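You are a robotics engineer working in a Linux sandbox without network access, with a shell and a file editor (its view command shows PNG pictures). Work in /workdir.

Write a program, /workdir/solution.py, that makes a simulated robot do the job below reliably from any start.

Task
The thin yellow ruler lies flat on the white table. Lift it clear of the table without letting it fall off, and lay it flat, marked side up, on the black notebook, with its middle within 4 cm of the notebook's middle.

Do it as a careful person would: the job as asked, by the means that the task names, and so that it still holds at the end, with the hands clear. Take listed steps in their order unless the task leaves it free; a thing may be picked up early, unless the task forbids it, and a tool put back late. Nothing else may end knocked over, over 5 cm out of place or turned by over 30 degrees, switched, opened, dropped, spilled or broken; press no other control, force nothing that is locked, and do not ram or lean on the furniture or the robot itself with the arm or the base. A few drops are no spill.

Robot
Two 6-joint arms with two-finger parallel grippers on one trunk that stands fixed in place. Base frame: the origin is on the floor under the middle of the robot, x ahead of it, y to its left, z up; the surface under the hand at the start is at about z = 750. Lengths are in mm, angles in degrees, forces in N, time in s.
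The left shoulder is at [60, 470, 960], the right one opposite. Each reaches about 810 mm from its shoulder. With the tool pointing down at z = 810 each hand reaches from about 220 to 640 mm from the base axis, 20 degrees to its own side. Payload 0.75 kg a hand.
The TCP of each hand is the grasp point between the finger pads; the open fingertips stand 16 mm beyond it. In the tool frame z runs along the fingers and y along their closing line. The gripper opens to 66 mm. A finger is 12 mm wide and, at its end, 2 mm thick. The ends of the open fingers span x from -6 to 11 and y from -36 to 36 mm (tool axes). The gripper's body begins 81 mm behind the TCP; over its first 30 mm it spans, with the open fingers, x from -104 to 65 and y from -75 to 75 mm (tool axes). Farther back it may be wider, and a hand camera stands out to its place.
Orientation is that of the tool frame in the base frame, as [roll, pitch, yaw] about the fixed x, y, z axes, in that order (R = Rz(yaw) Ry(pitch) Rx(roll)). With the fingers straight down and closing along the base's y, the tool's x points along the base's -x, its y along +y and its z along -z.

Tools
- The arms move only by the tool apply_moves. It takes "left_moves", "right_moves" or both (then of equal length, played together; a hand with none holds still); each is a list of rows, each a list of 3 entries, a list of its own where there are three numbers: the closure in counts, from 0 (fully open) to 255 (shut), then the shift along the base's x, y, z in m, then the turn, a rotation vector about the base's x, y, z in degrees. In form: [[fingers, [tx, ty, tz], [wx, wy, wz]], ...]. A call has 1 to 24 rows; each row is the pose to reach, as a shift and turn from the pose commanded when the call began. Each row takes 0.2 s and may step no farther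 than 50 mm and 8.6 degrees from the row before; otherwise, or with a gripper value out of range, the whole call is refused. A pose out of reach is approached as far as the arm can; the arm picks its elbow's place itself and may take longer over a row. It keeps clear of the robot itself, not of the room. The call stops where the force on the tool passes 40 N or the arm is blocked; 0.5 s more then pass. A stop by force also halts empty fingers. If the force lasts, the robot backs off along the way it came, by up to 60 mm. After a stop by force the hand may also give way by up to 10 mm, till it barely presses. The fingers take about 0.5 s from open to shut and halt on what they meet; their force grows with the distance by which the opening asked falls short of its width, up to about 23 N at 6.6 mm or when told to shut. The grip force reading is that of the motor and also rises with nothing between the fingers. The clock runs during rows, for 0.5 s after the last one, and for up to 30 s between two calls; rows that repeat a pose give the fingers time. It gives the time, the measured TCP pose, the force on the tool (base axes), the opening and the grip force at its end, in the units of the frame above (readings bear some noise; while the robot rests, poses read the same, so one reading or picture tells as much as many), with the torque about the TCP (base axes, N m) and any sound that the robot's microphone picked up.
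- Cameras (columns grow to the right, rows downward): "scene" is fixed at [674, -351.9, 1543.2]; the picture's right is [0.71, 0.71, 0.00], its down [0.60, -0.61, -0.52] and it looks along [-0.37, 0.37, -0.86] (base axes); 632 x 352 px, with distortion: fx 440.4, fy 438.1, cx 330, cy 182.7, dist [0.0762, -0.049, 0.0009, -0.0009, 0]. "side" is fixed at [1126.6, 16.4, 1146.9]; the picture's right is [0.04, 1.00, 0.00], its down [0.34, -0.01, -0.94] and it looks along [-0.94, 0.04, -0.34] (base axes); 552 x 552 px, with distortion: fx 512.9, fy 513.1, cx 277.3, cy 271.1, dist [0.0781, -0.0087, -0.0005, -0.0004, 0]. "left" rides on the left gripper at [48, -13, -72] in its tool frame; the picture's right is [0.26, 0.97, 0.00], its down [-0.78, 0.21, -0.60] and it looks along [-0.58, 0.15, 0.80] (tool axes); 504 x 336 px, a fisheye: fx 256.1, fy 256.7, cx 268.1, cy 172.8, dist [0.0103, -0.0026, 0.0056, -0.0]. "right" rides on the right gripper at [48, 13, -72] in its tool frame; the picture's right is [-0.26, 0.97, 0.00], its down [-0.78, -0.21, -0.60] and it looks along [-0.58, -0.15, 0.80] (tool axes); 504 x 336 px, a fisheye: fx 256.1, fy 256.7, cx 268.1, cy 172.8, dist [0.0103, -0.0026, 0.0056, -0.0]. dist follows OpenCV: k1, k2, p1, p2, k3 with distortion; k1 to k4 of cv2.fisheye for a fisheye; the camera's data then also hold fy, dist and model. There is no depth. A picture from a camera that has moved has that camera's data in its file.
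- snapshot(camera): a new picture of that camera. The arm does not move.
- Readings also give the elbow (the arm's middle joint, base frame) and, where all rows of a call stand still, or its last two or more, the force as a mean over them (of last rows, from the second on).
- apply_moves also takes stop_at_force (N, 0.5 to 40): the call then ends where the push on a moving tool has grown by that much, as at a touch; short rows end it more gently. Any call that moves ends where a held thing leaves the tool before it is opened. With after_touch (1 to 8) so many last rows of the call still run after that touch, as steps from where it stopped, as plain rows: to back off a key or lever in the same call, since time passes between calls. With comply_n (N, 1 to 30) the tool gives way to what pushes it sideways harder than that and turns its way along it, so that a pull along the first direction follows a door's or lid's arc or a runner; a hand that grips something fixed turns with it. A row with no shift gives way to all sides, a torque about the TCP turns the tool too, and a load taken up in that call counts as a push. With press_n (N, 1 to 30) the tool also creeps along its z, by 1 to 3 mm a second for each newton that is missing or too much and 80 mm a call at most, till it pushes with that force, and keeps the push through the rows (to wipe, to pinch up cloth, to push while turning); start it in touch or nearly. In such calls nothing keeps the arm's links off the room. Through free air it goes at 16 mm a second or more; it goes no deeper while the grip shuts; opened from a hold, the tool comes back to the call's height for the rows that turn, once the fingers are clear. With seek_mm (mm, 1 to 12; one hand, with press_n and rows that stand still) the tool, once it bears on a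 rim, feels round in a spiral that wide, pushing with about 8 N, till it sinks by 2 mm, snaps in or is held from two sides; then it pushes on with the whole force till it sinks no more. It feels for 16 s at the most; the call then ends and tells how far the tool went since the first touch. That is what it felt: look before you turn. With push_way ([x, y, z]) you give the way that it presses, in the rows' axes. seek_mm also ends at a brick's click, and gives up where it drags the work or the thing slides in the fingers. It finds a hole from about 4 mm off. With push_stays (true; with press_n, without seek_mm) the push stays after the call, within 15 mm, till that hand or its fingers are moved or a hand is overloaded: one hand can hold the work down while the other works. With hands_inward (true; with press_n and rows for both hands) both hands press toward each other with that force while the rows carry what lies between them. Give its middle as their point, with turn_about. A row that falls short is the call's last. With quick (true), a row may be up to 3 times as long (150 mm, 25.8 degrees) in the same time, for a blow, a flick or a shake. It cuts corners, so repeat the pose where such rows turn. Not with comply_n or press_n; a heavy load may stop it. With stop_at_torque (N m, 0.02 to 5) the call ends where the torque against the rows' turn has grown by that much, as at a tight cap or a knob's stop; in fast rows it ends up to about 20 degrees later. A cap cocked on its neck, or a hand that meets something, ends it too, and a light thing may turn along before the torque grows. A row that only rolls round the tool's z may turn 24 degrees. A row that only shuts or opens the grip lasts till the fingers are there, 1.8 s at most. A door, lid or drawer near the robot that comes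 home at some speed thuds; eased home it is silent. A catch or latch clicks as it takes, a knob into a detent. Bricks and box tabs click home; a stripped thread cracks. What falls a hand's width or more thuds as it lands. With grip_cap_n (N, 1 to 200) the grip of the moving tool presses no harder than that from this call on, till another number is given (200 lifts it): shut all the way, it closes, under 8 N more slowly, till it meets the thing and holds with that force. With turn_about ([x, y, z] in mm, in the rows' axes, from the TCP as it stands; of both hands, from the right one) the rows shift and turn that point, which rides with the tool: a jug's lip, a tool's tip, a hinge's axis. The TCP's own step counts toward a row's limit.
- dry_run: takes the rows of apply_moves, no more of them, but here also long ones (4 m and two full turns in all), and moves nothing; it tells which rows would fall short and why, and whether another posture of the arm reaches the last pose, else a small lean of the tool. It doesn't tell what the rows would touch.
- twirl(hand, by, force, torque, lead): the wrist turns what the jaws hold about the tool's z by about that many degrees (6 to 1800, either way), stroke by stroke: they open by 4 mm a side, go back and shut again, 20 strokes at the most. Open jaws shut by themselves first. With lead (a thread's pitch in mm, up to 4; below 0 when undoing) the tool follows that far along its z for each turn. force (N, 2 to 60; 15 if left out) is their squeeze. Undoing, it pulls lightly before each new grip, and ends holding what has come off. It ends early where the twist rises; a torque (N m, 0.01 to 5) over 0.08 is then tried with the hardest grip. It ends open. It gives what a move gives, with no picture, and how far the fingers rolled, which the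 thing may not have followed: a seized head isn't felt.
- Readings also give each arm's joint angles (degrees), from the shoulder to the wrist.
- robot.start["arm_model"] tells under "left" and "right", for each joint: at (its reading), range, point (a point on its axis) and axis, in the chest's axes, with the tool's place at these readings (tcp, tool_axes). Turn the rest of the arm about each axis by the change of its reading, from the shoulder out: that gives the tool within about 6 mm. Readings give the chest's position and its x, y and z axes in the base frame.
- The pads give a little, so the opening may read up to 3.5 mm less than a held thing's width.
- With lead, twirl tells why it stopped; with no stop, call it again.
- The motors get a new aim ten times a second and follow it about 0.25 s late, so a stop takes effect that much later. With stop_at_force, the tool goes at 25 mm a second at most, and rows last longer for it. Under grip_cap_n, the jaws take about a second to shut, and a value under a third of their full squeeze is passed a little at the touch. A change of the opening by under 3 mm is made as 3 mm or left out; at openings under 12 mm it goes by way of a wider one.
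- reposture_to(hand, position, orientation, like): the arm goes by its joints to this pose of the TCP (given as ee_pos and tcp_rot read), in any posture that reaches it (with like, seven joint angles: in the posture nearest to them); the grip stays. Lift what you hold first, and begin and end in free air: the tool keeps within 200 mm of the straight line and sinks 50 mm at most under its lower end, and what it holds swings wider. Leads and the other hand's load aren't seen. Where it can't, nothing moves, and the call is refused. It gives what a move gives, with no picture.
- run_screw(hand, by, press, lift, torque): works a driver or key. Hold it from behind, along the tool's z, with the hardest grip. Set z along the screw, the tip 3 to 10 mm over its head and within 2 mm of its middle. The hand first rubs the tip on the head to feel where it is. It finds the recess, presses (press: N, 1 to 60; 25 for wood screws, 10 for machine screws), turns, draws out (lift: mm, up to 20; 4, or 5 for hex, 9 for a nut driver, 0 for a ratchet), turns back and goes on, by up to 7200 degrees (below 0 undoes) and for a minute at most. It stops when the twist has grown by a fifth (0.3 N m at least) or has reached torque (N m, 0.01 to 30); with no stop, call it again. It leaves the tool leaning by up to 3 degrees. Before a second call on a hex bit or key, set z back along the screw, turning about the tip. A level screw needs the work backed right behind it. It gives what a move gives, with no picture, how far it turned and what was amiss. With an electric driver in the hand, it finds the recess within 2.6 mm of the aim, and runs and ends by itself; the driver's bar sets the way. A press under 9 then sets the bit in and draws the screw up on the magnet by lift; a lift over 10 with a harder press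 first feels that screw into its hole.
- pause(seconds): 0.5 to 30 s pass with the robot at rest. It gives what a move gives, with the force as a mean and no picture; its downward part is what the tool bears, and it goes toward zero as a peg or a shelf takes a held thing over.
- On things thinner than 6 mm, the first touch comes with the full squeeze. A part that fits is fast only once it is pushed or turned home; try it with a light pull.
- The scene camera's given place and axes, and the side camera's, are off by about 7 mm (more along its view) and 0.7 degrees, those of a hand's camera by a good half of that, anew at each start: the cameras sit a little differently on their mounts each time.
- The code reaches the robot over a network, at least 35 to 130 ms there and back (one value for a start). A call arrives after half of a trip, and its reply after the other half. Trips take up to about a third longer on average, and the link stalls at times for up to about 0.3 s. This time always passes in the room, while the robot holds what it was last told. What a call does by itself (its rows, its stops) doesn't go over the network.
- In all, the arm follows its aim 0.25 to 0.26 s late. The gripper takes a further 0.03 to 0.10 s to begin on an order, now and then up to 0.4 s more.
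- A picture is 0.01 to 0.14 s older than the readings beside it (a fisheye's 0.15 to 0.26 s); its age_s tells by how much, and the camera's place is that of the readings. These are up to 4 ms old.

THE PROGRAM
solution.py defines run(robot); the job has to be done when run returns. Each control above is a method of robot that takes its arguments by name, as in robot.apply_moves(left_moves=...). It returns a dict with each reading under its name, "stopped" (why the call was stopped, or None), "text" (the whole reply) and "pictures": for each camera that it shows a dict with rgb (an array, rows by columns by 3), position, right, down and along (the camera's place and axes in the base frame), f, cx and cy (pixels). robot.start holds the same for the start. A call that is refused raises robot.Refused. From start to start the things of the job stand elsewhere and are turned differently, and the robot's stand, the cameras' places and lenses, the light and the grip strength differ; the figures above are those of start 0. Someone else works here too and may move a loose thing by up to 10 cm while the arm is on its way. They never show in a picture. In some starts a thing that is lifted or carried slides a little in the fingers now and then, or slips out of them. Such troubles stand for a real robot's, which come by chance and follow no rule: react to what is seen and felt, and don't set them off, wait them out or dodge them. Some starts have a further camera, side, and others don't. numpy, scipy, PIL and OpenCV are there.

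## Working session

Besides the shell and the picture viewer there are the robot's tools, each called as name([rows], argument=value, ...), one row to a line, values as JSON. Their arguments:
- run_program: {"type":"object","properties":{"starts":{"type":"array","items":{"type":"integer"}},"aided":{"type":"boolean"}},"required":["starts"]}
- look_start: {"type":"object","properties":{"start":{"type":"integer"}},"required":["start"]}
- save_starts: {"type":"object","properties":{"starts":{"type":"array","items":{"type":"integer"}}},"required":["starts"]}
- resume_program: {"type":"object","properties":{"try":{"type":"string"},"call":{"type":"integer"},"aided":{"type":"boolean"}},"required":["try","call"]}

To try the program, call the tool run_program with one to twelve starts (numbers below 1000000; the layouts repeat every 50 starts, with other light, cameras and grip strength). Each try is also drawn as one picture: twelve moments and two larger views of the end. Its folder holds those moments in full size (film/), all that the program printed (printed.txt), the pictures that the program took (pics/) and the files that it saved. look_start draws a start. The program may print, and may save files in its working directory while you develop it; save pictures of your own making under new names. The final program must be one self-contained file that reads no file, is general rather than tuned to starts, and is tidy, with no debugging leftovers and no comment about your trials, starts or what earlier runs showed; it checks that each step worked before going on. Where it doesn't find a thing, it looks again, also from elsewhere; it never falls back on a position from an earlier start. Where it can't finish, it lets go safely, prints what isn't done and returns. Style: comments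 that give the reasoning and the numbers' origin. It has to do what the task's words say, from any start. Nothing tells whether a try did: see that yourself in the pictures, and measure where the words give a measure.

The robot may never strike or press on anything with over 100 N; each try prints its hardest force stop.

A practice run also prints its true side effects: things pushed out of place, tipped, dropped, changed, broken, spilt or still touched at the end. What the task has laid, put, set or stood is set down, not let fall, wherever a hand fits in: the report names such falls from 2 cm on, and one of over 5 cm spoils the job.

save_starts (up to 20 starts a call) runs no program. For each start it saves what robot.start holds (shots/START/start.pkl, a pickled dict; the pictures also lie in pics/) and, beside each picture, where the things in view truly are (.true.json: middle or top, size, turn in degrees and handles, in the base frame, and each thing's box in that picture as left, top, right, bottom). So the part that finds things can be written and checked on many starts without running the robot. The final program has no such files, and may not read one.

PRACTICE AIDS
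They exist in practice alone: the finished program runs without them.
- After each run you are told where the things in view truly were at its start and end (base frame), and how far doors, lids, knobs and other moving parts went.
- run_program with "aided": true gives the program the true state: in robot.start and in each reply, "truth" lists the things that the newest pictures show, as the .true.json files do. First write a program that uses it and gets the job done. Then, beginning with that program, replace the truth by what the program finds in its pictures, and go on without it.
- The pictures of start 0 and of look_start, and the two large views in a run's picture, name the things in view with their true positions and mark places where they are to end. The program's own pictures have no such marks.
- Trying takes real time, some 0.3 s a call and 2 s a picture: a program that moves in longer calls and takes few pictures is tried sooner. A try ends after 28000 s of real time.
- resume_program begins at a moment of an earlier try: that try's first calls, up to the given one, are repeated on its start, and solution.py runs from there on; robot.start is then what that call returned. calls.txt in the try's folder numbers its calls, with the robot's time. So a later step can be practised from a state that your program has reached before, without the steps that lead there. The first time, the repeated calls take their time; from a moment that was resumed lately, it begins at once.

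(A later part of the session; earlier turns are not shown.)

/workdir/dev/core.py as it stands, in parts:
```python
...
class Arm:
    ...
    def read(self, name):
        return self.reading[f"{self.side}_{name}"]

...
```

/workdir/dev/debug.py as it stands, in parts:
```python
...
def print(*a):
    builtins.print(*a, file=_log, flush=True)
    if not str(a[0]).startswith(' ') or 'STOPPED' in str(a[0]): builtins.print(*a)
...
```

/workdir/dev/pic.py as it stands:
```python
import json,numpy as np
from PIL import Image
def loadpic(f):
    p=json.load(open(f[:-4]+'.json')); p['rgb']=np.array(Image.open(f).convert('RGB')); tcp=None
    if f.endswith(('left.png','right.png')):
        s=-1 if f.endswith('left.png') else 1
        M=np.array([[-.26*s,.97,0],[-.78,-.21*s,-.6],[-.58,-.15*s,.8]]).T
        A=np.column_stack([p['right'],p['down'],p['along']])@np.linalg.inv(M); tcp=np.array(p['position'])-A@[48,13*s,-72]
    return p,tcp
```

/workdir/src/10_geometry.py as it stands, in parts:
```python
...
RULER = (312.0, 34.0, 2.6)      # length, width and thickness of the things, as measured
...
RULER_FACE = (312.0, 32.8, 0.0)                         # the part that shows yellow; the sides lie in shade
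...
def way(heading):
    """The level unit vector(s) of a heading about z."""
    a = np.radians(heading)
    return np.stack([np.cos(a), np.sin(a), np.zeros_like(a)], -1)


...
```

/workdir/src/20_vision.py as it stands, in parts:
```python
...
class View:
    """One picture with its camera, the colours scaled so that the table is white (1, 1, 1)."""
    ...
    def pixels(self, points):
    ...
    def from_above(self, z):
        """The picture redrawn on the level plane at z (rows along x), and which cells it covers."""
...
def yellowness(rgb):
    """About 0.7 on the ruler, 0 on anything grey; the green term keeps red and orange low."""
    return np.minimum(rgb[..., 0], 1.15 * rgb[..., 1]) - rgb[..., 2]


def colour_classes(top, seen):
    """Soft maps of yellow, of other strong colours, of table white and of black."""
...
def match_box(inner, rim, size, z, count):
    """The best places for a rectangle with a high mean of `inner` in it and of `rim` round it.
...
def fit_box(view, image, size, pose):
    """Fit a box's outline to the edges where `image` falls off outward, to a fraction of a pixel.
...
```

run_program(starts=[142,143,145,146,147,149,133,144,148,150,151,152])

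```text
start 142: the program ran to its end; ended at 114 s after 67 calls; force stops 0; side effects: none; picture: runs/018_start142/film.png
truly, at the start (base frame, mm): ruler middle [409.0, 144.0, 751.0], turned -70.0 degrees; notebook middle [371.0, -143.0, 756.0], turned 97.0 degrees; top muslin square middle [696.0, 104.0, 757.0], its own corners [[817.0, 4.0, 757.0], [823.0, 218.0, 757.0], [586.0, 216.0, 758.0], [554.0, -26.0, 756.0]], 100% lying open; muslin square middle [695.0, 105.0, 756.0], its own corners [[817.0, -15.0, 753.0], [826.0, 227.0, 761.0], [578.0, 226.0, 754.0], [552.0, -22.0, 756.0]], 100% lying open; muslin square middle [699.0, 107.0, 754.0], its own corners [[833.0, -14.0, 753.0], [831.0, 237.0, 753.0], [571.0, 230.0, 752.0], [553.0, -26.0, 752.0]], 100% lying open; muslin square middle [702.0, 113.0, 751.0], its own corners [[849.0, 1.0, 751.0], [837.0, 228.0, 751.0], [573.0, 240.0, 751.0], [543.0, -21.0, 752.0]], 100% lying open; muslin square middle [706.0, 107.0, 755.0], its own corners [[832.0, -1.0, 755.0], [848.0, 219.0, 755.0], [583.0, 239.0, 754.0], [552.0, -31.0, 752.0]], 100% lying open; muslin square middle [706.0, 111.0, 753.0], its own corners [[845.0, -8.0, 752.0], [834.0, 239.0, 752.0], [582.0, 240.0, 753.0], [555.0, -30.0, 752.0]], 100% lying open; muslin square middle [710.0, 115.0, 753.0], its own corners [[843.0, 0.0, 753.0], [849.0, 229.0, 751.0], [599.0, 240.0, 753.0], [541.0, -12.0, 751.0]], 100% lying open; muslin square middle [709.0, 111.0, 750.0], its own corners [[853.0, -7.0, 750.0], [845.0, 236.0, 750.0], [584.0, 240.0, 750.0], [547.0, -27.0, 751.0]], 100% lying open; muslin square middle [712.0, 107.0, 752.0], its own corners [[842.0, -12.0, 752.0], [852.0, 232.0, 750.0], [593.0, 236.0, 752.0], [556.0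, -30.0, 751.0]], 100% lying open; pencil middle [308.0, 500.0, 754.0], turned 90.0 degrees
truly, at the end (base frame, mm): ruler middle [376.0, -143.0, 764.0], turned -176.0 degrees; notebook middle [371.0, -145.0, 756.0], turned 97.0 degrees; pencil middle [308.0, 500.0, 754.0], turned 90.0 degrees
Trouble: the ruler doesn't lie where this grasp was planned for
Done: the ruler lies on the notebook.

start 143: the program ran to its end; ended at 97 s after 56 calls; force stops 0; side effects: none; picture: runs/018_start143/film.png
truly, at the start (base frame, mm): ruler middle [380.0, 156.0, 751.0], turned 97.0 degrees; notebook middle [381.0, -152.0, 756.0], turned -64.0 degrees; pencil middle [370.0, 493.0, 754.0], turned 90.0 degrees
truly, at the end (base frame, mm): ruler middle [387.0, -147.0, 764.0], turned 31.0 degrees; notebook middle [381.0, -152.0, 756.0], turned -64.0 degrees; pencil middle [370.0, 493.0, 754.0], turned 90.0 degrees
Done: the ruler lies on the notebook.

start 145: the program ran to its end; ended at 105 s after 63 calls; force stops 0; side effects: none; picture: runs/018_start145/film.png
truly, at the start (base frame, mm): ruler middle [485.0, 163.0, 751.0], turned -74.0 degrees; notebook middle [517.0, -157.0, 756.0], turned 19.0 degrees; top muslin square middle [746.0, 154.0, 757.0], its own corners [[867.0, 54.0, 757.0], [873.0, 268.0, 757.0], [636.0, 266.0, 758.0], [604.0, 24.0, 756.0]], 100% lying open; muslin square middle [745.0, 155.0, 756.0], its own corners [[867.0, 35.0, 753.0], [876.0, 277.0, 761.0], [628.0, 276.0, 754.0], [602.0, 28.0, 756.0]], 100% lying open; muslin square middle [749.0, 157.0, 754.0], its own corners [[883.0, 36.0, 753.0], [881.0, 287.0, 753.0], [621.0, 280.0, 752.0], [603.0, 24.0, 752.0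]], 100% lying open; muslin square middle [752.0, 163.0, 751.0], its own corners [[899.0, 51.0, 751.0], [887.0, 278.0, 751.0], [623.0, 290.0, 751.0], [593.0, 29.0, 752.0]], 100% lying open; muslin square middle [756.0, 157.0, 755.0], its own corners [[882.0, 49.0, 755.0], [898.0, 269.0, 755.0], [633.0, 289.0, 754.0], [602.0, 19.0, 752.0]], 100% lying open; muslin square middle [756.0, 161.0, 753.0], its own corners [[895.0, 42.0, 752.0], [884.0, 289.0, 752.0], [632.0, 290.0, 753.0], [605.0, 20.0, 752.0]], 100% lying open; muslin square middle [760.0, 165.0, 753.0], its own corners [[893.0, 50.0, 753.0], [899.0, 279.0, 751.0], [649.0, 290.0, 753.0], [591.0, 38.0, 751.0]], 100% lying open; muslin square middle [759.0, 161.0, 750.0], its own corners [[903.0, 43.0, 750.0], [895.0, 286.0, 750.0], [634.0, 290.0, 750.0], [597.0, 23.0, 751.0]], 100% lying open; muslin square middle [762.0, 157.0, 752.0], its own corners [[892.0, 38.0, 752.0], [902.0, 282.0, 750.0], [643.0, 286.0, 752.0], [606.0, 21.0, 751.0]], 100% lying open
truly, at the end (base frame, mm): ruler middle [519.0, -154.0, 764.0], turned -72.0 degrees; notebook middle [520.0, -155.0, 756.0], turned 18.0 degrees; pencil middle [465.0, 550.0, 754.0], turned 90.0 degrees
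Trouble: the ruler doesn't lie where this grasp was planned for
Done: the ruler lies on the notebook.

start 146: the program ran to its end; ended at 50 s after 30 calls; force stops 0; side effects: none; picture: runs/018_start146/film.png
truly, at the start (base frame, mm): ruler middle [381.0, 139.0, 751.0], turned -46.0 degrees; notebook middle [341.0, -102.0, 756.0], turned -176.0 degrees; top muslin square middle [696.0, 154.0, 757.0], its own corners [[817.0, 53.0, 757.0], [823.0, 268.0, 757.0], [586.0, 266.0, 758.0], [554.0, 24.0, 756.0]], 100% lying open; muslin square middle [695.0, 155.0, 756.0], its own corners [[817.0, 35.0, 753.0], [826.0, 277.0, 761.0], [578.0, 276.0, 754.0], [552.0, 27.0, 756.0]], 100% lying open; muslin square middle [699.0, 157.0, 754.0], its own corners [[833.0, 35.0, 753.0], [832.0, 287.0, 753.0], [571.0, 279.0, 752.0], [553.0, 23.0, 752.0]], 100% lying open; muslin square middle [702.0, 162.0, 751.0], its own corners [[849.0, 50.0, 751.0], [837.0, 277.0, 751.0], [573.0, 290.0, 751.0], [543.0, 29.0, 752.0]], 100% lying open; muslin square middle [706.0, 157.0, 755.0], its own corners [[832.0, 49.0, 755.0], [849.0, 269.0, 755.0], [583.0, 288.0, 754.0], [552.0, 19.0, 752.0]], 100% lying open; muslin square middle [706.0, 161.0, 753.0], its own corners [[845.0, 42.0, 752.0], [834.0, 289.0, 752.0], [582.0, 290.0, 753.0], [555.0, 20.0, 752.0]], 100% lying open; muslin square middle [710.0, 165.0, 753.0], its own corners [[843.0, 50.0, 753.0], [849.0, 279.0, 751.0], [599.0, 290.0, 753.0], [541.0, 38.0, 751.0]], 100% lying open; pencil middle [370.0, 578.0, 754.0], turned 90.0 degrees
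truly, at the end (base frame, mm): ruler middle [342.0, -104.0, 764.0], turned -76.0 degrees; notebook middle [343.0, -102.0, 756.0], turned -177.0 degrees; pencil middle [370.0, 578.0, 754.0], turned 90.0 degrees
Done: the ruler lies on the notebook.

start 147: the program ran to its end; ended at 84 s after 48 calls; force stops 0; side effects: none; picture: runs/018_start147/film.png
truly, at the start (base frame, mm): ruler middle [437.0, 132.0, 751.0], turned 90.0 degrees; notebook middle [445.0, -208.0, 756.0], turned 3.0 degrees; top muslin square middle [646.0, 104.0, 757.0], its own corners [[767.0, 4.0, 757.0], [773.0, 218.0, 757.0], [536.0, 216.0, 758.0], [504.0, -26.0, 756.0]], 100% lying open; muslin square middle [645.0, 105.0, 756.0], its own corners [[767.0, -15.0, 753.0], [776.0, 227.0, 761.0], [528.0, 226.0, 754.0], [502.0, -22.0, 756.0]], 100% lying open; muslin square middle [649.0, 107.0, 754.0], its own corners [[783.0, -14.0, 753.0], [781.0, 237.0, 753.0], [521.0, 230.0, 752.0], [503.0, -26.0, 752.0]], 100% lying open; muslin square middle [656.0, 107.0, 755.0], its own corners [[782.0, -1.0, 755.0], [798.0, 219.0, 755.0], [533.0, 239.0, 754.0], [502.0, -31.0, 752.0]], 100% lying open; muslin square middle [652.0, 113.0, 751.0], its own corners [[799.0, 1.0, 751.0], [787.0, 228.0, 751.0], [523.0, 240.0, 751.0], [493.0, -21.0, 752.0]], 100% lying open; muslin square middle [656.0, 111.0, 753.0], its own corners [[795.0, -8.0, 752.0], [784.0, 239.0, 752.0], [532.0, 240.0, 753.0], [505.0, -30.0, 752.0]], 100% lying open; muslin square middle [660.0, 115.0, 753.0], its own corners [[793.0, 0.0, 753.0], [799.0, 229.0, 751.0], [549.0, 240.0, 753.0], [491.0, -12.0, 751.0]], 100% lying open; muslin square middle [659.0, 111.0, 750.0], its own corners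 [[803.0, -7.0, 750.0], [795.0, 236.0, 750.0], [534.0, 240.0, 750.0], [497.0, -27.0, 751.0]], 100% lying open; muslin square middle [662.0, 107.0, 752.0], its own corners [[792.0, -12.0, 752.0], [802.0, 232.0, 750.0], [543.0, 236.0, 752.0], [506.0, -30.0, 751.0]], 100% lying open
truly, at the end (base frame, mm): ruler middle [445.0, -208.0, 764.0], turned 94.0 degrees; notebook middle [449.0, -207.0, 756.0], turned 3.0 degrees; pencil middle [396.0, 500.0, 754.0], turned 90.0 degrees
Done: the ruler lies on the notebook.

start 149: the program ran to its end; ended at 91 s after 53 calls; force stops 0; side effects: none; picture: runs/018_start149/film.png
truly, at the start (base frame, mm): ruler middle [391.0, 206.0, 751.0], turned 58.0 degrees; notebook middle [562.0, -147.0, 756.0], turned 167.0 degrees; top muslin square middle [646.0, 154.0, 757.0], its own corners [[767.0, 53.0, 757.0], [773.0, 268.0, 757.0], [536.0, 266.0, 758.0], [504.0, 24.0, 756.0]], 100% lying open; muslin square middle [645.0, 155.0, 756.0], its own corners [[767.0, 35.0, 753.0], [776.0, 277.0, 761.0], [528.0, 276.0, 754.0], [502.0, 27.0, 756.0]], 100% lying open; muslin square middle [649.0, 157.0, 754.0], its own corners [[783.0, 35.0, 753.0], [782.0, 287.0, 753.0], [521.0, 279.0, 752.0], [503.0, 23.0, 752.0]], 100% lying open; muslin square middle [656.0, 157.0, 755.0], its own corners [[782.0, 49.0, 755.0], [799.0, 269.0, 755.0], [533.0, 288.0, 754.0], [502.0, 19.0, 752.0]], 100% lying open; muslin square middle [652.0, 162.0, 751.0], its own corners [[799.0, 50.0, 751.0], [787.0, 277.0, 751.0], [523.0, 290.0, 751.0], [493.0, 29.0, 752.0]], 100% lying open; muslin square middle [656.0, 161.0, 753.0], its own corners [[795.0, 42.0, 752.0], [784.0, 289.0, 752.0], [532.0, 290.0, 753.0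], [505.0, 20.0, 752.0]], 100% lying open; muslin square middle [660.0, 165.0, 753.0], its own corners [[793.0, 50.0, 753.0], [799.0, 279.0, 751.0], [549.0, 290.0, 753.0], [491.0, 38.0, 751.0]], 100% lying open; muslin square middle [659.0, 161.0, 750.0], its own corners [[803.0, 42.0, 750.0], [795.0, 285.0, 750.0], [534.0, 290.0, 750.0], [497.0, 22.0, 751.0]], 100% lying open; muslin square middle [662.0, 157.0, 752.0], its own corners [[792.0, 37.0, 752.0], [802.0, 282.0, 750.0], [543.0, 286.0, 752.0], [506.0, 20.0, 751.0]], 100% lying open; pencil middle [377.0, 550.0, 754.0], turned 90.0 degrees
truly, at the end (base frame, mm): ruler middle [557.0, -146.0, 764.0], turned 74.0 degrees; notebook middle [564.0, -147.0, 756.0], turned 167.0 degrees; pencil middle [377.0, 550.0, 754.0], turned 90.0 degrees
Done: the ruler lies on the notebook.

start 133: the program ran to its end; ended at 78 s after 47 calls; force stops 1, the hardest at 40 N; side effects: none; picture: runs/018_start133/film.png
truly, at the start (base frame, mm): ruler middle [424.0, 330.0, 751.0], turned -93.0 degrees; notebook middle [397.0, -79.0, 756.0], turned -52.0 degrees; muslin square middle [695.0, 205.0, 756.0], its own corners [[817.0, 85.0, 753.0], [826.0, 327.0, 761.0], [578.0, 326.0, 754.0], [552.0, 77.0, 756.0]], 100% lying open; top muslin square middle [696.0, 204.0, 757.0], its own corners [[817.0, 103.0, 757.0], [823.0, 318.0, 757.0], [586.0, 316.0, 758.0], [554.0, 74.0, 756.0]], 100% lying open; muslin square middle [702.0, 212.0, 751.0], its own corners [[849.0, 100.0, 751.0], [837.0, 327.0, 751.0], [573.0, 340.0, 751.0], [543.0, 79.0, 752.0]], 100% lying open; muslin square middle [699.0, 207.0, 754.0], its own corners [[833.0, 85.0, 753.0], [832.0, 337.0, 753.0], [571.0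, 329.0, 752.0], [553.0, 73.0, 752.0]], 100% lying open; muslin square middle [706.0, 207.0, 755.0], its own corners [[832.0, 99.0, 755.0], [849.0, 319.0, 755.0], [583.0, 338.0, 754.0], [552.0, 69.0, 752.0]], 100% lying open; muslin square middle [706.0, 211.0, 753.0], its own corners [[845.0, 92.0, 752.0], [834.0, 339.0, 752.0], [582.0, 340.0, 753.0], [555.0, 70.0, 752.0]], 100% lying open; muslin square middle [710.0, 215.0, 753.0], its own corners [[843.0, 100.0, 753.0], [849.0, 329.0, 751.0], [599.0, 340.0, 753.0], [541.0, 88.0, 751.0]], 100% lying open; muslin square middle [709.0, 211.0, 750.0], its own corners [[853.0, 92.0, 750.0], [845.0, 335.0, 750.0], [584.0, 340.0, 750.0], [547.0, 72.0, 751.0]], 100% lying open; muslin square middle [712.0, 207.0, 752.0], its own corners [[842.0, 87.0, 752.0], [852.0, 332.0, 750.0], [593.0, 336.0, 752.0], [556.0, 70.0, 751.0]], 100% lying open; pencil middle [333.0, 600.0, 754.0], turned 90.0 degrees
truly, at the end (base frame, mm): ruler middle [395.0, -80.0, 764.0], turned -59.0 degrees; notebook middle [397.0, -79.0, 756.0], turned -52.0 degrees; pencil middle [333.0, 600.0, 754.0], turned 90.0 degrees
  STOPPED stopped in row 3 (right hand): the force on the tool passed its limit at 40 N (the reading [ 361.3  -36.  1016.2] [-19.1, -26.7, -13.1]
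Trouble: the ruler doesn't lie where this grasp was planned for
Done: the ruler lies on the notebook.

start 144: the program ran to its end; ended at 89 s after 52 calls; force stops 0; side effects: none; picture: runs/018_start144/film.png
truly, at the start (base frame, mm): ruler middle [382.0, 189.0, 751.0], turned 63.0 degrees; notebook middle [392.0, -149.0, 756.0], turned 173.0 degrees; pencil middle [370.0, 505.0, 754.0], turned 90.0 degrees; top muslin square middle [696.0, 154.0, 757.0], its own corners [[817.0, 53.0, 757.0], [823.0, 268.0, 757.0], [586.0, 266.0, 758.0], [554.0, 24.0, 756.0]], 100% lying open; muslin square middle [695.0, 155.0, 756.0], its own corners [[817.0, 35.0, 753.0], [826.0, 277.0, 761.0], [578.0, 276.0, 754.0], [552.0, 27.0, 756.0]], 100% lying open; muslin square middle [699.0, 157.0, 754.0], its own corners [[833.0, 35.0, 753.0], [832.0, 287.0, 753.0], [571.0, 279.0, 752.0], [553.0, 23.0, 752.0]], 100% lying open; muslin square middle [706.0, 157.0, 755.0], its own corners [[832.0, 49.0, 755.0], [849.0, 269.0, 755.0], [583.0, 288.0, 754.0], [552.0, 19.0, 752.0]], 100% lying open; muslin square middle [702.0, 162.0, 751.0], its own corners [[849.0, 50.0, 751.0], [837.0, 277.0, 751.0], [573.0, 290.0, 751.0], [543.0, 29.0, 752.0]], 100% lying open; muslin square middle [706.0, 161.0, 753.0], its own corners [[845.0, 42.0, 752.0], [834.0, 289.0, 752.0], [582.0, 290.0, 753.0], [555.0, 20.0, 752.0]], 100% lying open; muslin square middle [710.0, 165.0, 753.0], its own corners [[843.0, 50.0, 753.0], [849.0, 279.0, 751.0], [599.0, 290.0, 753.0], [541.0, 38.0, 751.0]], 100% lying open; muslin square middle [709.0, 161.0, 750.0], its own corners [[853.0, 42.0, 750.0], [845.0, 285.0, 750.0], [584.0, 290.0, 750.0], [547.0, 22.0, 751.0]], 100%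 lying open; muslin square middle [712.0, 157.0, 752.0], its own corners [[842.0, 37.0, 752.0], [852.0, 282.0, 750.0], [593.0, 286.0, 752.0], [556.0, 20.0, 751.0]], 100% lying open
truly, at the end (base frame, mm): ruler middle [377.0, -143.0, 764.0], turned 92.0 degrees; notebook middle [392.0, -149.0, 756.0], turned 173.0 degrees; pencil middle [370.0, 505.0, 754.0], turned 90.0 degrees
Done: the ruler lies on the notebook.

start 148: the program ran to its end; ended at 317 s after 226 calls; force stops 0; side effects: none; picture: runs/018_start148/film.png
truly, at the start (base frame, mm): ruler middle [403.0, 50.0, 751.0], turned -140.0 degrees; notebook middle [386.0, -239.0, 756.0], turned -87.0 degrees; top muslin square middle [696.0, 104.0, 757.0], its own corners [[817.0, 3.0, 757.0], [823.0, 218.0, 757.0], [586.0, 216.0, 758.0], [554.0, -26.0, 756.0]], 100% lying open; muslin square middle [695.0, 105.0, 756.0], its own corners [[817.0, -15.0, 753.0], [826.0, 227.0, 761.0], [578.0, 226.0, 754.0], [552.0, -23.0, 756.0]], 100% lying open; muslin square middle [699.0, 107.0, 754.0], its own corners [[833.0, -15.0, 753.0], [832.0, 237.0, 753.0], [571.0, 229.0, 752.0], [553.0, -27.0, 752.0]], 100% lying open; muslin square middle [706.0, 107.0, 755.0], its own corners [[832.0, -1.0, 755.0], [849.0, 219.0, 755.0], [583.0, 238.0, 754.0], [552.0, -31.0, 752.0]], 100% lying open; muslin square middle [702.0, 112.0, 751.0], its own corners [[849.0, 0.0, 751.0], [837.0, 227.0, 751.0], [573.0, 240.0, 751.0], [543.0, -21.0, 752.0]], 100% lying open; muslin square middle [706.0, 111.0, 753.0], its own corners [[845.0, -8.0, 752.0], [834.0, 239.0, 752.0], [582.0, 240.0, 753.0], [555.0, -30.0, 752.0]], 100% lying open; muslin square middle [710.0, 115.0, 753.0],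 its own corners [[843.0, 0.0, 753.0], [849.0, 229.0, 751.0], [599.0, 240.0, 753.0], [541.0, -12.0, 751.0]], 100% lying open; muslin square middle [712.0, 107.0, 752.0], its own corners [[842.0, -13.0, 752.0], [852.0, 232.0, 750.0], [593.0, 236.0, 752.0], [556.0, -30.0, 751.0]], 100% lying open
truly, at the end (base frame, mm): ruler middle [403.0, 50.0, 751.0], turned -140.0 degrees; notebook middle [386.0, -239.0, 756.0], turned -87.0 degrees; pencil middle [370.0, 456.0, 754.0], turned 90.0 degrees
Trouble: the hand's camera doesn't find the ruler
Trouble: the hand's camera doesn't find the ruler
Trouble: the hand's camera doesn't find the ruler
Trouble: the hand's camera doesn't find the ruler
Trouble: the hand's camera doesn't find the ruler
Trouble: the hand's camera doesn't find the ruler
Trouble: the hand's camera doesn't find the ruler
Trouble: the hand's camera doesn't find the ruler
Trouble: the hand's camera doesn't find the ruler
Trouble: the hand's camera doesn't find the ruler
Not done: the ruler doesn't lie on the middle of the notebook.

start 150: the program ran to its end; ended at 75 s after 46 calls; force stops 0; side effects: none; picture: runs/018_start150/film.png
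truly, at the start (base frame, mm): ruler middle [464.0, 230.0, 751.0], turned 77.0 degrees; notebook middle [383.0, -137.0, 756.0], turned 63.0 degrees; top muslin square middle [696.0, 154.0, 757.0], its own corners [[817.0, 53.0, 757.0], [823.0, 268.0, 757.0], [586.0, 266.0, 758.0], [554.0, 24.0, 756.0]], 100% lying open; muslin square middle [695.0, 155.0, 756.0], its own corners [[817.0, 35.0, 753.0], [826.0, 277.0, 761.0], [578.0, 276.0, 754.0], [552.0, 27.0, 756.0]], 100% lying open; muslin square middle [699.0, 157.0, 754.0], its own corners [[833.0, 35.0, 753.0], [832.0, 287.0, 753.0], [571.0, 279.0, 752.0], [553.0, 23.0, 752.0]], 100% lying open; muslin square middle [702.0, 162.0, 751.0], its own corners [[849.0, 50.0, 751.0], [837.0, 277.0, 751.0], [573.0, 290.0, 751.0], [543.0, 29.0, 752.0]], 100% lying open; muslin square middle [706.0, 157.0, 755.0], its own corners [[832.0, 49.0, 755.0], [849.0, 269.0, 755.0], [583.0, 288.0, 754.0], [552.0, 19.0, 752.0]], 100% lying open; muslin square middle [706.0, 161.0, 753.0], its own corners [[845.0, 42.0, 752.0], [834.0, 289.0, 752.0], [582.0, 290.0, 753.0], [555.0, 20.0, 752.0]], 100% lying open; muslin square middle [710.0, 165.0, 753.0], its own corners [[843.0, 50.0, 753.0], [849.0, 279.0, 751.0], [599.0, 290.0, 753.0], [541.0, 38.0, 751.0]], 100% lying open; muslin square middle [709.0, 161.0, 750.0], its own corners [[853.0, 42.0, 750.0], [845.0, 285.0, 750.0], [584.0, 290.0, 750.0], [547.0, 22.0, 751.0]], 100% lying open; muslin square middle [712.0, 157.0, 752.0], its own corners [[842.0, 37.0, 752.0], [852.0, 282.0, 750.0], [593.0, 286.0, 752.0], [556.0, 20.0, 751.0]], 100% lying open; pencil middle [370.0, 581.0, 754.0], turned 90.0 degrees
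truly, at the end (base frame, mm): ruler middle [385.0, -139.0, 764.0], turned 129.0 degrees; notebook middle [381.0, -138.0, 756.0], turned 63.0 degrees; pencil middle [370.0, 581.0, 754.0], turned 90.0 degrees
Trouble: the ruler doesn't lie where this grasp was planned for
Done: the ruler lies on the notebook.

start 151: the program ran to its end; ended at 106 s after 64 calls; force stops 0; side effects: none; picture: runs/018_start151/film.png
truly, at the start (base frame, mm): ruler middle [474.0, 130.0, 751.0], turned -129.0 degrees; notebook middle [431.0, -191.0, 756.0], turned -94.0 degrees
truly, at the end (base frame, mm): ruler middle [436.0, -199.0, 764.0], turned 165.0 degrees; notebook middle [432.0, -188.0, 756.0], turned -94.0 degrees; pencil middle [362.0, 550.0, 754.0], turned 90.0 degrees
Trouble: the ruler doesn't lie where this grasp was planned for
Done: the ruler lies on the notebook.

start 152: the program ran to its end; ended at 91 s after 52 calls; force stops 0; side effects: none; picture: runs/018_start152/film.png
truly, at the start (base frame, mm): ruler middle [486.0, 245.0, 751.0], turned 112.0 degrees; notebook middle [554.0, -110.0, 756.0], turned 106.0 degrees; pencil middle [420.0, 528.0, 754.0], turned 90.0 degrees; top muslin square middle [746.0, 204.0, 757.0], its own corners [[867.0, 103.0, 757.0], [873.0, 318.0, 757.0], [636.0, 316.0, 758.0], [604.0, 74.0, 756.0]], 100% lying open; muslin square middle [745.0, 205.0, 756.0], its own corners [[867.0, 85.0, 753.0], [876.0, 327.0, 761.0], [628.0, 326.0, 754.0], [602.0, 77.0, 756.0]], 100% lying open; muslin square middle [749.0, 207.0, 754.0], its own corners [[883.0, 85.0, 753.0], [882.0, 337.0, 753.0], [621.0, 329.0, 752.0], [603.0, 73.0, 752.0]], 100% lying open; muslin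 square middle [752.0, 212.0, 751.0], its own corners [[899.0, 100.0, 751.0], [887.0, 327.0, 751.0], [623.0, 340.0, 751.0], [593.0, 79.0, 752.0]], 100% lying open; muslin square middle [756.0, 207.0, 755.0], its own corners [[882.0, 99.0, 755.0], [899.0, 319.0, 755.0], [633.0, 338.0, 754.0], [602.0, 69.0, 752.0]], 100% lying open; muslin square middle [756.0, 211.0, 753.0], its own corners [[895.0, 92.0, 752.0], [884.0, 339.0, 752.0], [632.0, 340.0, 753.0], [605.0, 70.0, 752.0]], 100% lying open; muslin square middle [760.0, 215.0, 753.0], its own corners [[893.0, 100.0, 753.0], [899.0, 329.0, 751.0], [649.0, 340.0, 753.0], [591.0, 88.0, 751.0]], 100% lying open
truly, at the end (base frame, mm): ruler middle [560.0, -103.0, 764.0], turned 18.0 degrees; notebook middle [554.0, -111.0, 756.0], turned 106.0 degrees; pencil middle [420.0, 528.0, 754.0], turned 90.0 degrees
Done: the ruler lies on the notebook.
```

```bash
cd /workdir; head -20 runs/018_start148/log.txt | cut -c1-170; ls runs/018_start148/pics | head -20; cat runs/018_start133/log.txt | cut -c1-170; cat dev/t_show.py; cat dev/mont.py
```

```text
  ruler scene [404.   61.5 752.6] h39.3 tilt[0.7 0.5] [9 9 9 9]  
  book  scene [ 380.7 -227.8  763. ] h2.8 tilt[ 0.7 -0.1] [9 9 4 9] 
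 plan right lean 20 short 25 h 39 -> [ 380.7 -227.8  763. ] -10.0 final
  ruler right None tcp [384.7  43.2 826.4] 
  ruler right None tcp [365.5  32.  844.8] 
  ruler right [403.7  41.9 751.1] h40.2 tilt[-0.6  0.5] [9 0 4 5] tcp [405.   63.7 878.9] 
  ruler right None tcp [385.1  26.9 808.4] 
  ruler right [402.9  39.9 751.9] h40.0 tilt[-0.3  0.9] [9 0 6 6] tcp [369.4  11.3 925.7] 
  ruler right None tcp [383.5  25.7 808.2] 
  opening 62.0 -> 61.9 z 808.3 F [-7.7, -12.7, 4.4] t 29.0
Trouble: the hand's camera doesn't find the ruler
  ruler scene [404.   61.6 752.6] h39.3 tilt[0.8 0.6] [9 9 9 9]  
  book  scene [ 380.7 -227.8  763. ] h2.8 tilt[ 0.7 -0.1] [9 9 4 9] 
 plan right lean 20 short 25 h 39 -> [ 380.7 -227.8  763. ] -10.0 final
  ruler right None tcp [381.8  42.1 826. ] 
  ruler right None tcp [366.9  32.7 844.1] 
  ruler right [403.1  42.2 750.7] h40.3 tilt[-0.8  0.2] [9 0 4 5] tcp [404.1  64.6 879. ] 
  ruler right None tcp [384.2  26.1 807.6] 
  ruler right [400.3  40.5 751.2] h40.0 tilt[-0.7  0.1] [9 0 6 6] tcp [366.5  10.5 920.7] 
  ruler right None tcp [383.5  26.  806.4] 
000_left.json
000_left.png
000_right.json
000_right.png
000_scene.json
000_scene.png
000_side.json
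000_side.png
004_scene.json
004_scene.png
007_right.json
007_right.png
011_right.json
011_right.png
015_right.json
015_right.png
017_right.json
017_right.png
021_right.json
021_right.png
  STOPPED stopped in row 3 (right hand): the force on the tool passed its limit at 40 N (the reading [ 361.3  -36.  1016.2] [-19.1, -26.7, -13.1]
  ruler scene [403.4 333.1 752.6] h87.7 tilt[-0.  2.] [9 9 9 9]  
  book  scene [383.6 -85.  763. ] h39.0 tilt[-1.4  1. ] [9 7 9 7] 
 plan left lean 20 short 25 h -92 -> [383.6 -85.  763. ] -60.0 final
  ruler left [418.4 332.8 755.2] h85.5 tilt[ 3.4 -1.3] [0 9 6 7] tcp [401.8 356.3 834.6] 
  ruler left [379.3 392.6 756. ] h84.8 tilt[ 2.7 -1.1] [0 9 2 4] tcp [420.  355.3 805.3] 
  opening 62.0 -> 62.1 z 806.6 F [1.3, 0.6, -7.4] t 12.7
  ruler scene [356.8 391.  752.6] h87.1 tilt[0.3 2.1] [9 9 9 9]  
  book  scene [383.6 -85.  763. ] h39.0 tilt[-1.4  1.1] [9 7 9 6] 
Trouble: the ruler doesn't lie where this grasp was planned for
  ruler scene [356.8 391.  752.6] h87.2 tilt[0.3 2.1] [9 9 9 9]  
  book  scene [383.6 -85.  763. ] h39.1 tilt[-1.4  1. ] [9 7 9 8] 
 plan left lean 28 short 0 h -93 -> [406.  -83.3 763. ] -60.0 final
  ruler left [373.7 389.3 754.6] h84.9 tilt[ 3.5 -0.5] [0 9 5 5] tcp [377.4 393.  839.5] 
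  ruler left [374.4 390.9 753.5] h84.8 tilt[ 2.9 -0.6] [0 9 5 6] tcp [372.1 389.8 806.6] 
  ruler left [374.  390.4 754.1] h84.5 tilt[ 2.6 -0.9] [0 9 6 6] tcp [374.8 391.5 782.4] 
  touch True [782.4 773.8 765.5 765.4] expected 769.6 drift 1.6 F [-9.9, 1.4, 9.9]
  opening 24.0 -> 32.9 z 765.4 F [-5.7, 0.8, 11.5] t 42.0
  carried [375.8 391.8 790.9] h-95 miss [2.5 1.3 2.3] w 32.9
  ruler scene [359.1 391.4 790.9] h87.7 tilt[0.1 2.9] [9 9 7 9]  
  book  scene [383.5 -85.  763. ] h39.1 tilt[-1.4  0.9] [9 7 8 8] 
 plan left lean 28 short 0 h -95 -> [400.3 -84.6 763. ] -60.0 final
  carried [380.2 298.3 785.6] h-88 miss [-0.6  1.8 -3. ] w 32.9
  carried [386.4 202.8 783.3] h-80 miss [ 0.7  1.6 -5.3] w 32.9
  carried [391.2 102.6 787.9] h-74 miss [ 0.6 -3.4 -0.7] w 32.9
  carried [393.7  10.7 782.9] h-67 miss [-1.7 -0.  -5.7] w 32.9
  carried [400.4 -83.6 782.9] h-60 miss [ 0.1  1.  -5.7] w 32.9
  ruler scene [396.  -86.  782.9] h121.6 tilt[-3.   2.4] [9 9 6 9]  
  book  scene [383.2 -84.7 763. ] h38.9 tilt[-1.   0.8] [9 7 3 4] 
 plan left lean 28 short 0 h -60 -> [387.5 -82.4 763. ] -60.0 final
  carried [387.8 -83.5 788.2] h-60 miss [ 0.2 -1.1 -0.4] w 32.9
  ruler scene [382.7 -85.9 788.2] h121.4 tilt[-3.   2.7] [9 9 6 9]  
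  book  scene [383.2 -84.9 763. ] h39.1 tilt[-1.1  0.6] [9 7 4 5] 
  carried [386.3 -81.3 773.5] h-60 miss [-1.5  2.1 -2.1] w 32.9
  touch True [784.8 779.5 779.5] expected 776.9 drift 1.2 F [-5.9, 8.8, 9.6]
  opening 46.0 -> 46.0 z 779.7 F [1.6, -2.2, 1.5] t 69.6
  ruler scene [367.2 -87.3 752.6] h121.0 tilt[-0.7  3.3] [9 9 9 9]  
  book  scene [383.4 -84.7 763. ] h39.1 tilt[-1.4  1. ] [9 7 6 5] 
Done: the ruler lies on the notebook.
import sys; sys.path.insert(0,'dev')
from pic import loadpic
exec(open('src/10_geometry.py').read()+open('src/20_vision.py').read())
np.set_printoptions(precision=1,suppress=True,linewidth=200)
ims=[]
for f in sys.argv[1:]:
    p,tcp=loadpic(f); v=View(p,'x',tcp); im=cv2.resize(p['rgb'][...,::-1],None,fx=2,fy=2,interpolation=cv2.INTER_CUBIC); b=find_book(v); r=find_ruler(v,785)
    for s,size,c in((b,BOOK,(0,255,0)),(r,RULER_FACE,(0,0,255))):
        if s:
            for u in v.pixels(s.pose[:3]+box_outline(size)[0][::3]@box_axes(s.pose).T): cv2.circle(im,tuple(np.int32(u*2+1)),1,c,-1)
    print(f,b and (b.middle,b.pose[2:],b.sides*10))
    c=np.int32(v.pixels((r or b).middle)*2); x0=np.clip(c[0]-220,0,im.shape[1]-440); y0=np.clip(c[1]-200,0,im.shape[0]-400); ims.append(im[y0:y0+400,x0:x0+440])
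while len(ims)%4: ims.append(ims[0]*0)
cv2.imwrite('view/a.png',np.vstack([np.hstack(ims[k:k+4]) for k in range(0,len(ims),4)]))
import sys,cv2,numpy as np
out=sys.argv[1]; cols=int(sys.argv[2]); sc=float(sys.argv[3]); ims=[]
for f in sys.argv[4:]:
    im=cv2.imread(f)
    if sc!=1: im=cv2.resize(im,None,fx=sc,fy=sc,interpolation=cv2.INTER_AREA if sc<1 else cv2.INTER_CUBIC)
    cv2.putText(im,'/'.join(f.split('/')[-3:]).replace('/pics',''),(5,15),0,0.5,(0,255,0),1); ims.append(im)
H=max(i.shape[0] for i in ims);W=max(i.shape[1] for i in ims)
rows=(len(ims)+cols-1)//cols
S=np.zeros((rows*H,cols*W,3),np.uint8)
for k,im in enumerate(ims): S[k//cols*H:k//cols*H+im.shape[0],k%cols*W:k%cols*W+im.shape[1]]=im
cv2.imwrite(out,S)
```

View /workdir/runs/018_start148/film.png

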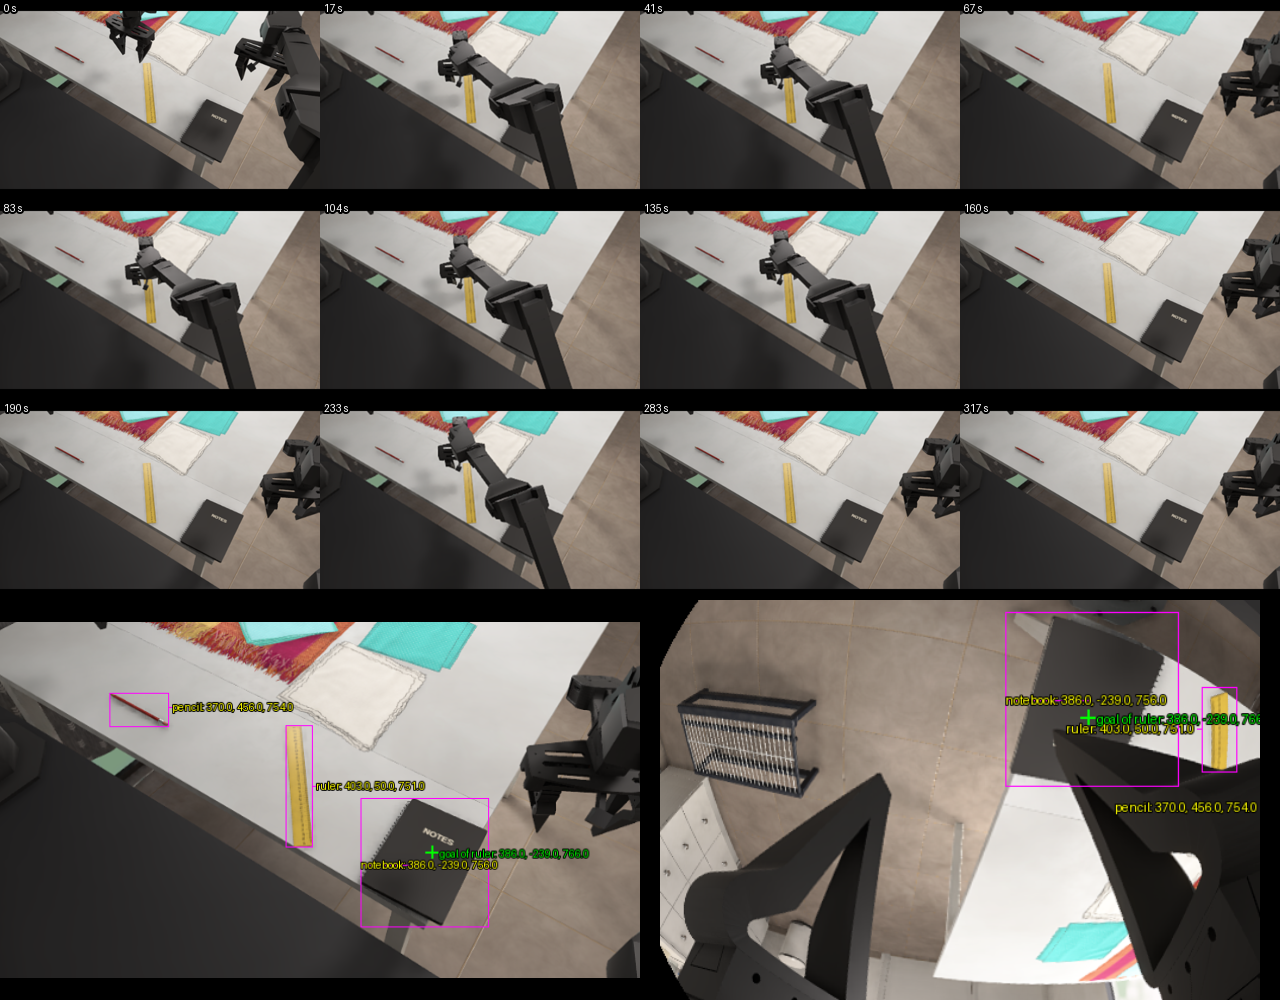

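```bash
cd /workdir; d=runs/018_start148/pics; python3 dev/mont.py view/a.png 3 1 $(ls $d/*_right.png | sed -n 2,7p)
```

```text
(no output)
```

View /workdir/view/a.png

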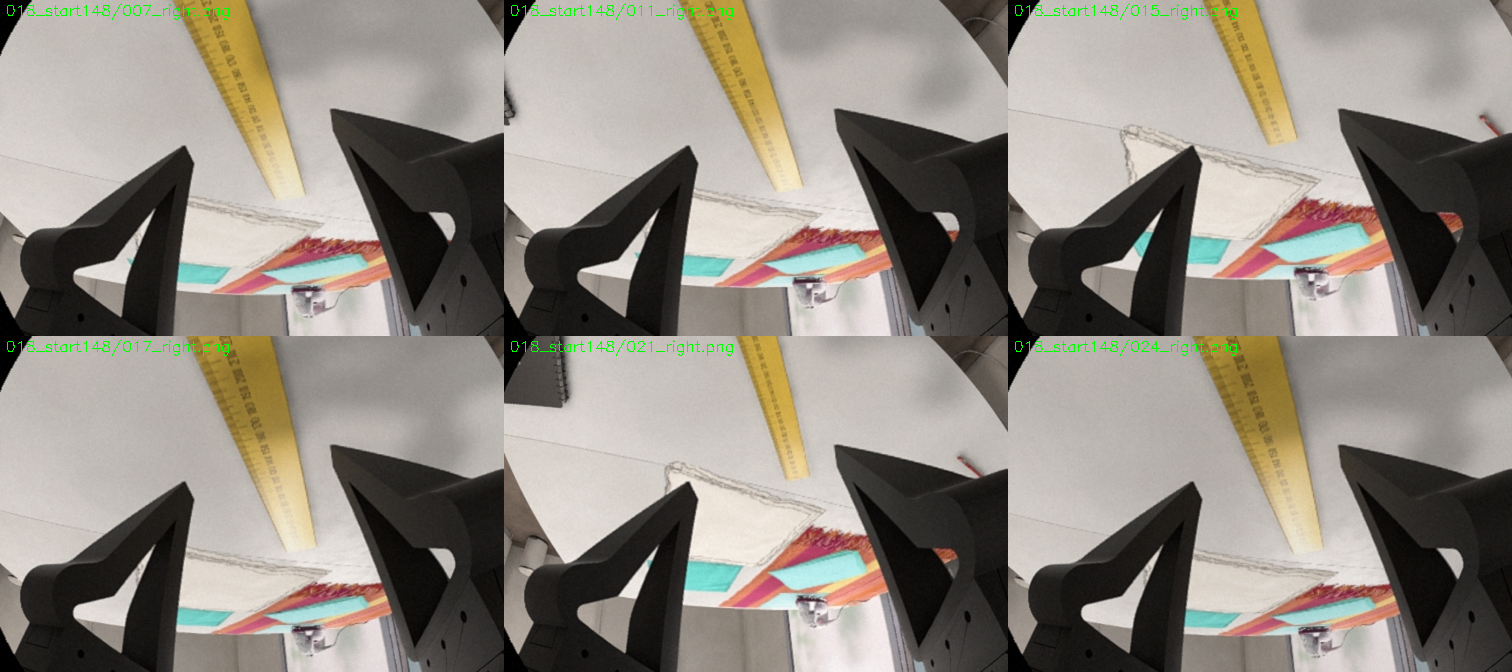

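```bash
cd /workdir; cat dev/pic.py; cat > dev/t_148.py <<'E'
import sys,glob; sys.path.insert(0,'dev')
from pic import loadpic
exec(open('src/10_geometry.py').read()+open('src/20_vision.py').read())
np.set_printoptions(precision=2,suppress=True,linewidth=200)
for f in sorted(glob.glob('runs/018_start148/pics/*_right.png'))[1:7]:
    p,tcp=loadpic(f); v=View(p,'x',tcp); z=752.6
    yellow, other, white, _ = colour_classes(*v.from_above(z))
    s,m,h=match_box(yellow - other - 0.7 * white, -(yellow + 2 * other), RULER, z, 1)[0]
    plain = ndimage.grey_closing(yellowness(v.rgb), 5)
    pose,sides=fit_box(v,plain,RULER_FACE,[*m,h,0,0])
    print(f[-13:],round(s,2),m,h,pose,sides)
    pts=np.array([403,42,751])+np.outer(np.arange(60,220,10),way(40.))
    uv=v.pixels(pts); print('   ',ndimage.map_coordinates(plain,[uv[:,1],uv[:,0]],order=1))
E
python3 dev/t_148.py; cat dev/t_det.py; cat dev/t_rel.py
```

```text
import json,numpy as np
from PIL import Image
def loadpic(f):
    p=json.load(open(f[:-4]+'.json')); p['rgb']=np.array(Image.open(f).convert('RGB')); tcp=None
    if f.endswith(('left.png','right.png')):
        s=-1 if f.endswith('left.png') else 1
        M=np.array([[-.26*s,.97,0],[-.78,-.21*s,-.6],[-.58,-.15*s,.8]]).T
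        A=np.column_stack([p['right'],p['down'],p['along']])@np.linalg.inv(M); tcp=np.array(p['position'])-A@[48,13*s,-72]
    return p,tcp
007_right.png 0.35 [360.    4.  752.6] 40.0 [360.31   3.86 750.82  40.13   0.06   0.16] [0.   0.   0.46 0.5 ]
    [ 0.29  0.25  0.22  0.19  0.14  0.13  0.09  0.08  0.07  0.   -0.02 -0.02 -0.02 -0.02 -0.01  0.03]
011_right.png 0.4 [360.    4.  752.6] 40.0 [360.24   3.8  750.84  40.    -0.05   0.31] [0.   0.   0.51 0.56]
    [ 0.29  0.25  0.23  0.2   0.18  0.16  0.14  0.12  0.12 -0.01 -0.02 -0.02 -0.03 -0.02 -0.01  0.03]
015_right.png 0.44 [396.   36.  752.6] 40.0 [402.6   40.51 751.37  40.21  -0.64   0.51] [1.   0.   0.5  0.54]
    [ 0.49  0.48  0.47  0.44  0.42  0.39  0.36  0.33  0.31  0.25  0.   -0.   -0.   -0.   -0.    0.02]
017_right.png 0.29 [328.  -24.  752.6] 40.0 [327.98 -23.94 751.2   39.79  -0.17   0.29] [0.   0.   0.36 0.4 ]
    [ 0.21  0.19  0.18  0.17  0.15  0.14  0.12  0.1   0.09  0.   -0.03 -0.03 -0.03 -0.03 -0.02  0.03]
021_right.png 0.53 [396.   36.  752.6] 40.0 [400.13  39.13 751.25  40.04  -0.26   0.9 ] [1.   0.   0.62 0.65]
    [ 0.48  0.45  0.44  0.4   0.35  0.34  0.31  0.3   0.3   0.13  0.   -0.   -0.   -0.   -0.    0.03]
024_right.png 0.29 [328.  -24.  752.6] 40.0 [327.89 -23.82 751.    39.78  -0.18   0.32] [0.   0.   0.38 0.41]
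    [ 0.2   0.18  0.18  0.16  0.16  0.14  0.12  0.09  0.07 -0.01 -0.02 -0.03 -0.03 -0.03 -0.01  0.03]
import sys,time,pickle; sys.path.insert(0,'dev')
exec(open('src/10_geometry.py').read()+open('src/20_vision.py').read())
from cam import load
np.set_printoptions(precision=2,suppress=True,linewidth=200)
cams=sys.argv[1].split(','); res=[]
t0=time.time()
for i in range(int(sys.argv[2]),int(sys.argv[3])):
    s,th=load(i)
    for c in cams:
        if c not in s['pictures']: continue
        v=View(s['pictures'][c],c,np.array(s[c+'_ee_pos']) if c in('left','right') else None)
        for n,f in(('ruler',find_ruler(v,752.6)),('notebook',find_book(v))):
            if f is None: res.append((c,n,i,None)); continue
            e=f.middle[:2]-th[n]['centre'][:2]; dy=wrap(f.heading-th[n]['yaw']-(90 if n=='notebook' else 0),180)
            res.append((c,n,i,np.linalg.norm(e),dy,f.sides.mean(),f.sides,f.pose[4:]))
print('time',time.time()-t0)
for c in cams:
  for n in('ruler','notebook'):
    R=[r for r in res if r[0]==c and r[1]==n]; G=[r for r in R if r[3] is not None]
    print(c,n,'missed',[r[2] for r in R if r[3] is None])
    if G: print('  err pct50/90/max',np.percentile([r[3] for r in G],[50,90,100]),'yaw',np.percentile([abs(r[4]) for r in G],[50,90,100]),'score min/10/50',np.percentile([r[5] for r in G],[0,10,50]))
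    for r in G:
        if r[3]>35 or abs(r[4])>6: print('   BAD',r[2],round(r[3]),round(r[4]),round(r[5],2),r[6],r[7])
import sys,glob,re; sys.path.insert(0,'dev')
from pic import loadpic
import numpy as np, json
from multiprocessing import Pool
def mod(v):
    g={}; exec(open('src/10_geometry.py').read()+open(v).read(),g); return g
Ms=[mod(v) for v in sys.argv[1:]]; jobs=[]
for d in sorted(glob.glob('runs/0[12][0-9]_*')):
    L=open(d+'/log.txt').read().split('\n') if glob.glob(d+'/log.txt') else []
    idx=[i for i,l in enumerate(L) if re.match(r'  ruler s',l)]; fs=[f for f in sorted(glob.glob(d+'/pics/*_s*.png')) if '/000_' not in f]
    if len(idx)!=len(fs): continue
    for i,f in zip(idx,fs):
        a,b=re.search(r'T r (\[.*?\])',L[i]),re.search(r'T n (\[.*?\])',L[i+1])
        if a and b:
            a,b=np.array(eval(a[1])),np.array(eval(b[1]))
            if np.linalg.norm((a-b)[:2])<110: jobs.append((f,a,b))
def one(j):
    f,a,c=j; p,_=loadpic(f); out=[]
    for M in Ms:
        v=M['View'](p,'x'); r=M['find_ruler'](v,a[2]+1.3); b=M['find_book'](v)
        out.append(np.linalg.norm((r.middle-b.middle-a+c)[:2]) if r and b else np.nan)
    return f,out
R=Pool(2).map(one,jobs)
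E_=np.array([r[1] for r in R]); print(len(R),'nan',np.isnan(E_).sum(0)); print(np.nanpercentile(E_,[50,90,100],axis=0).round(1))
for f,o in R:
    if not np.max(o)<6: print(f,np.round(o,1))
```

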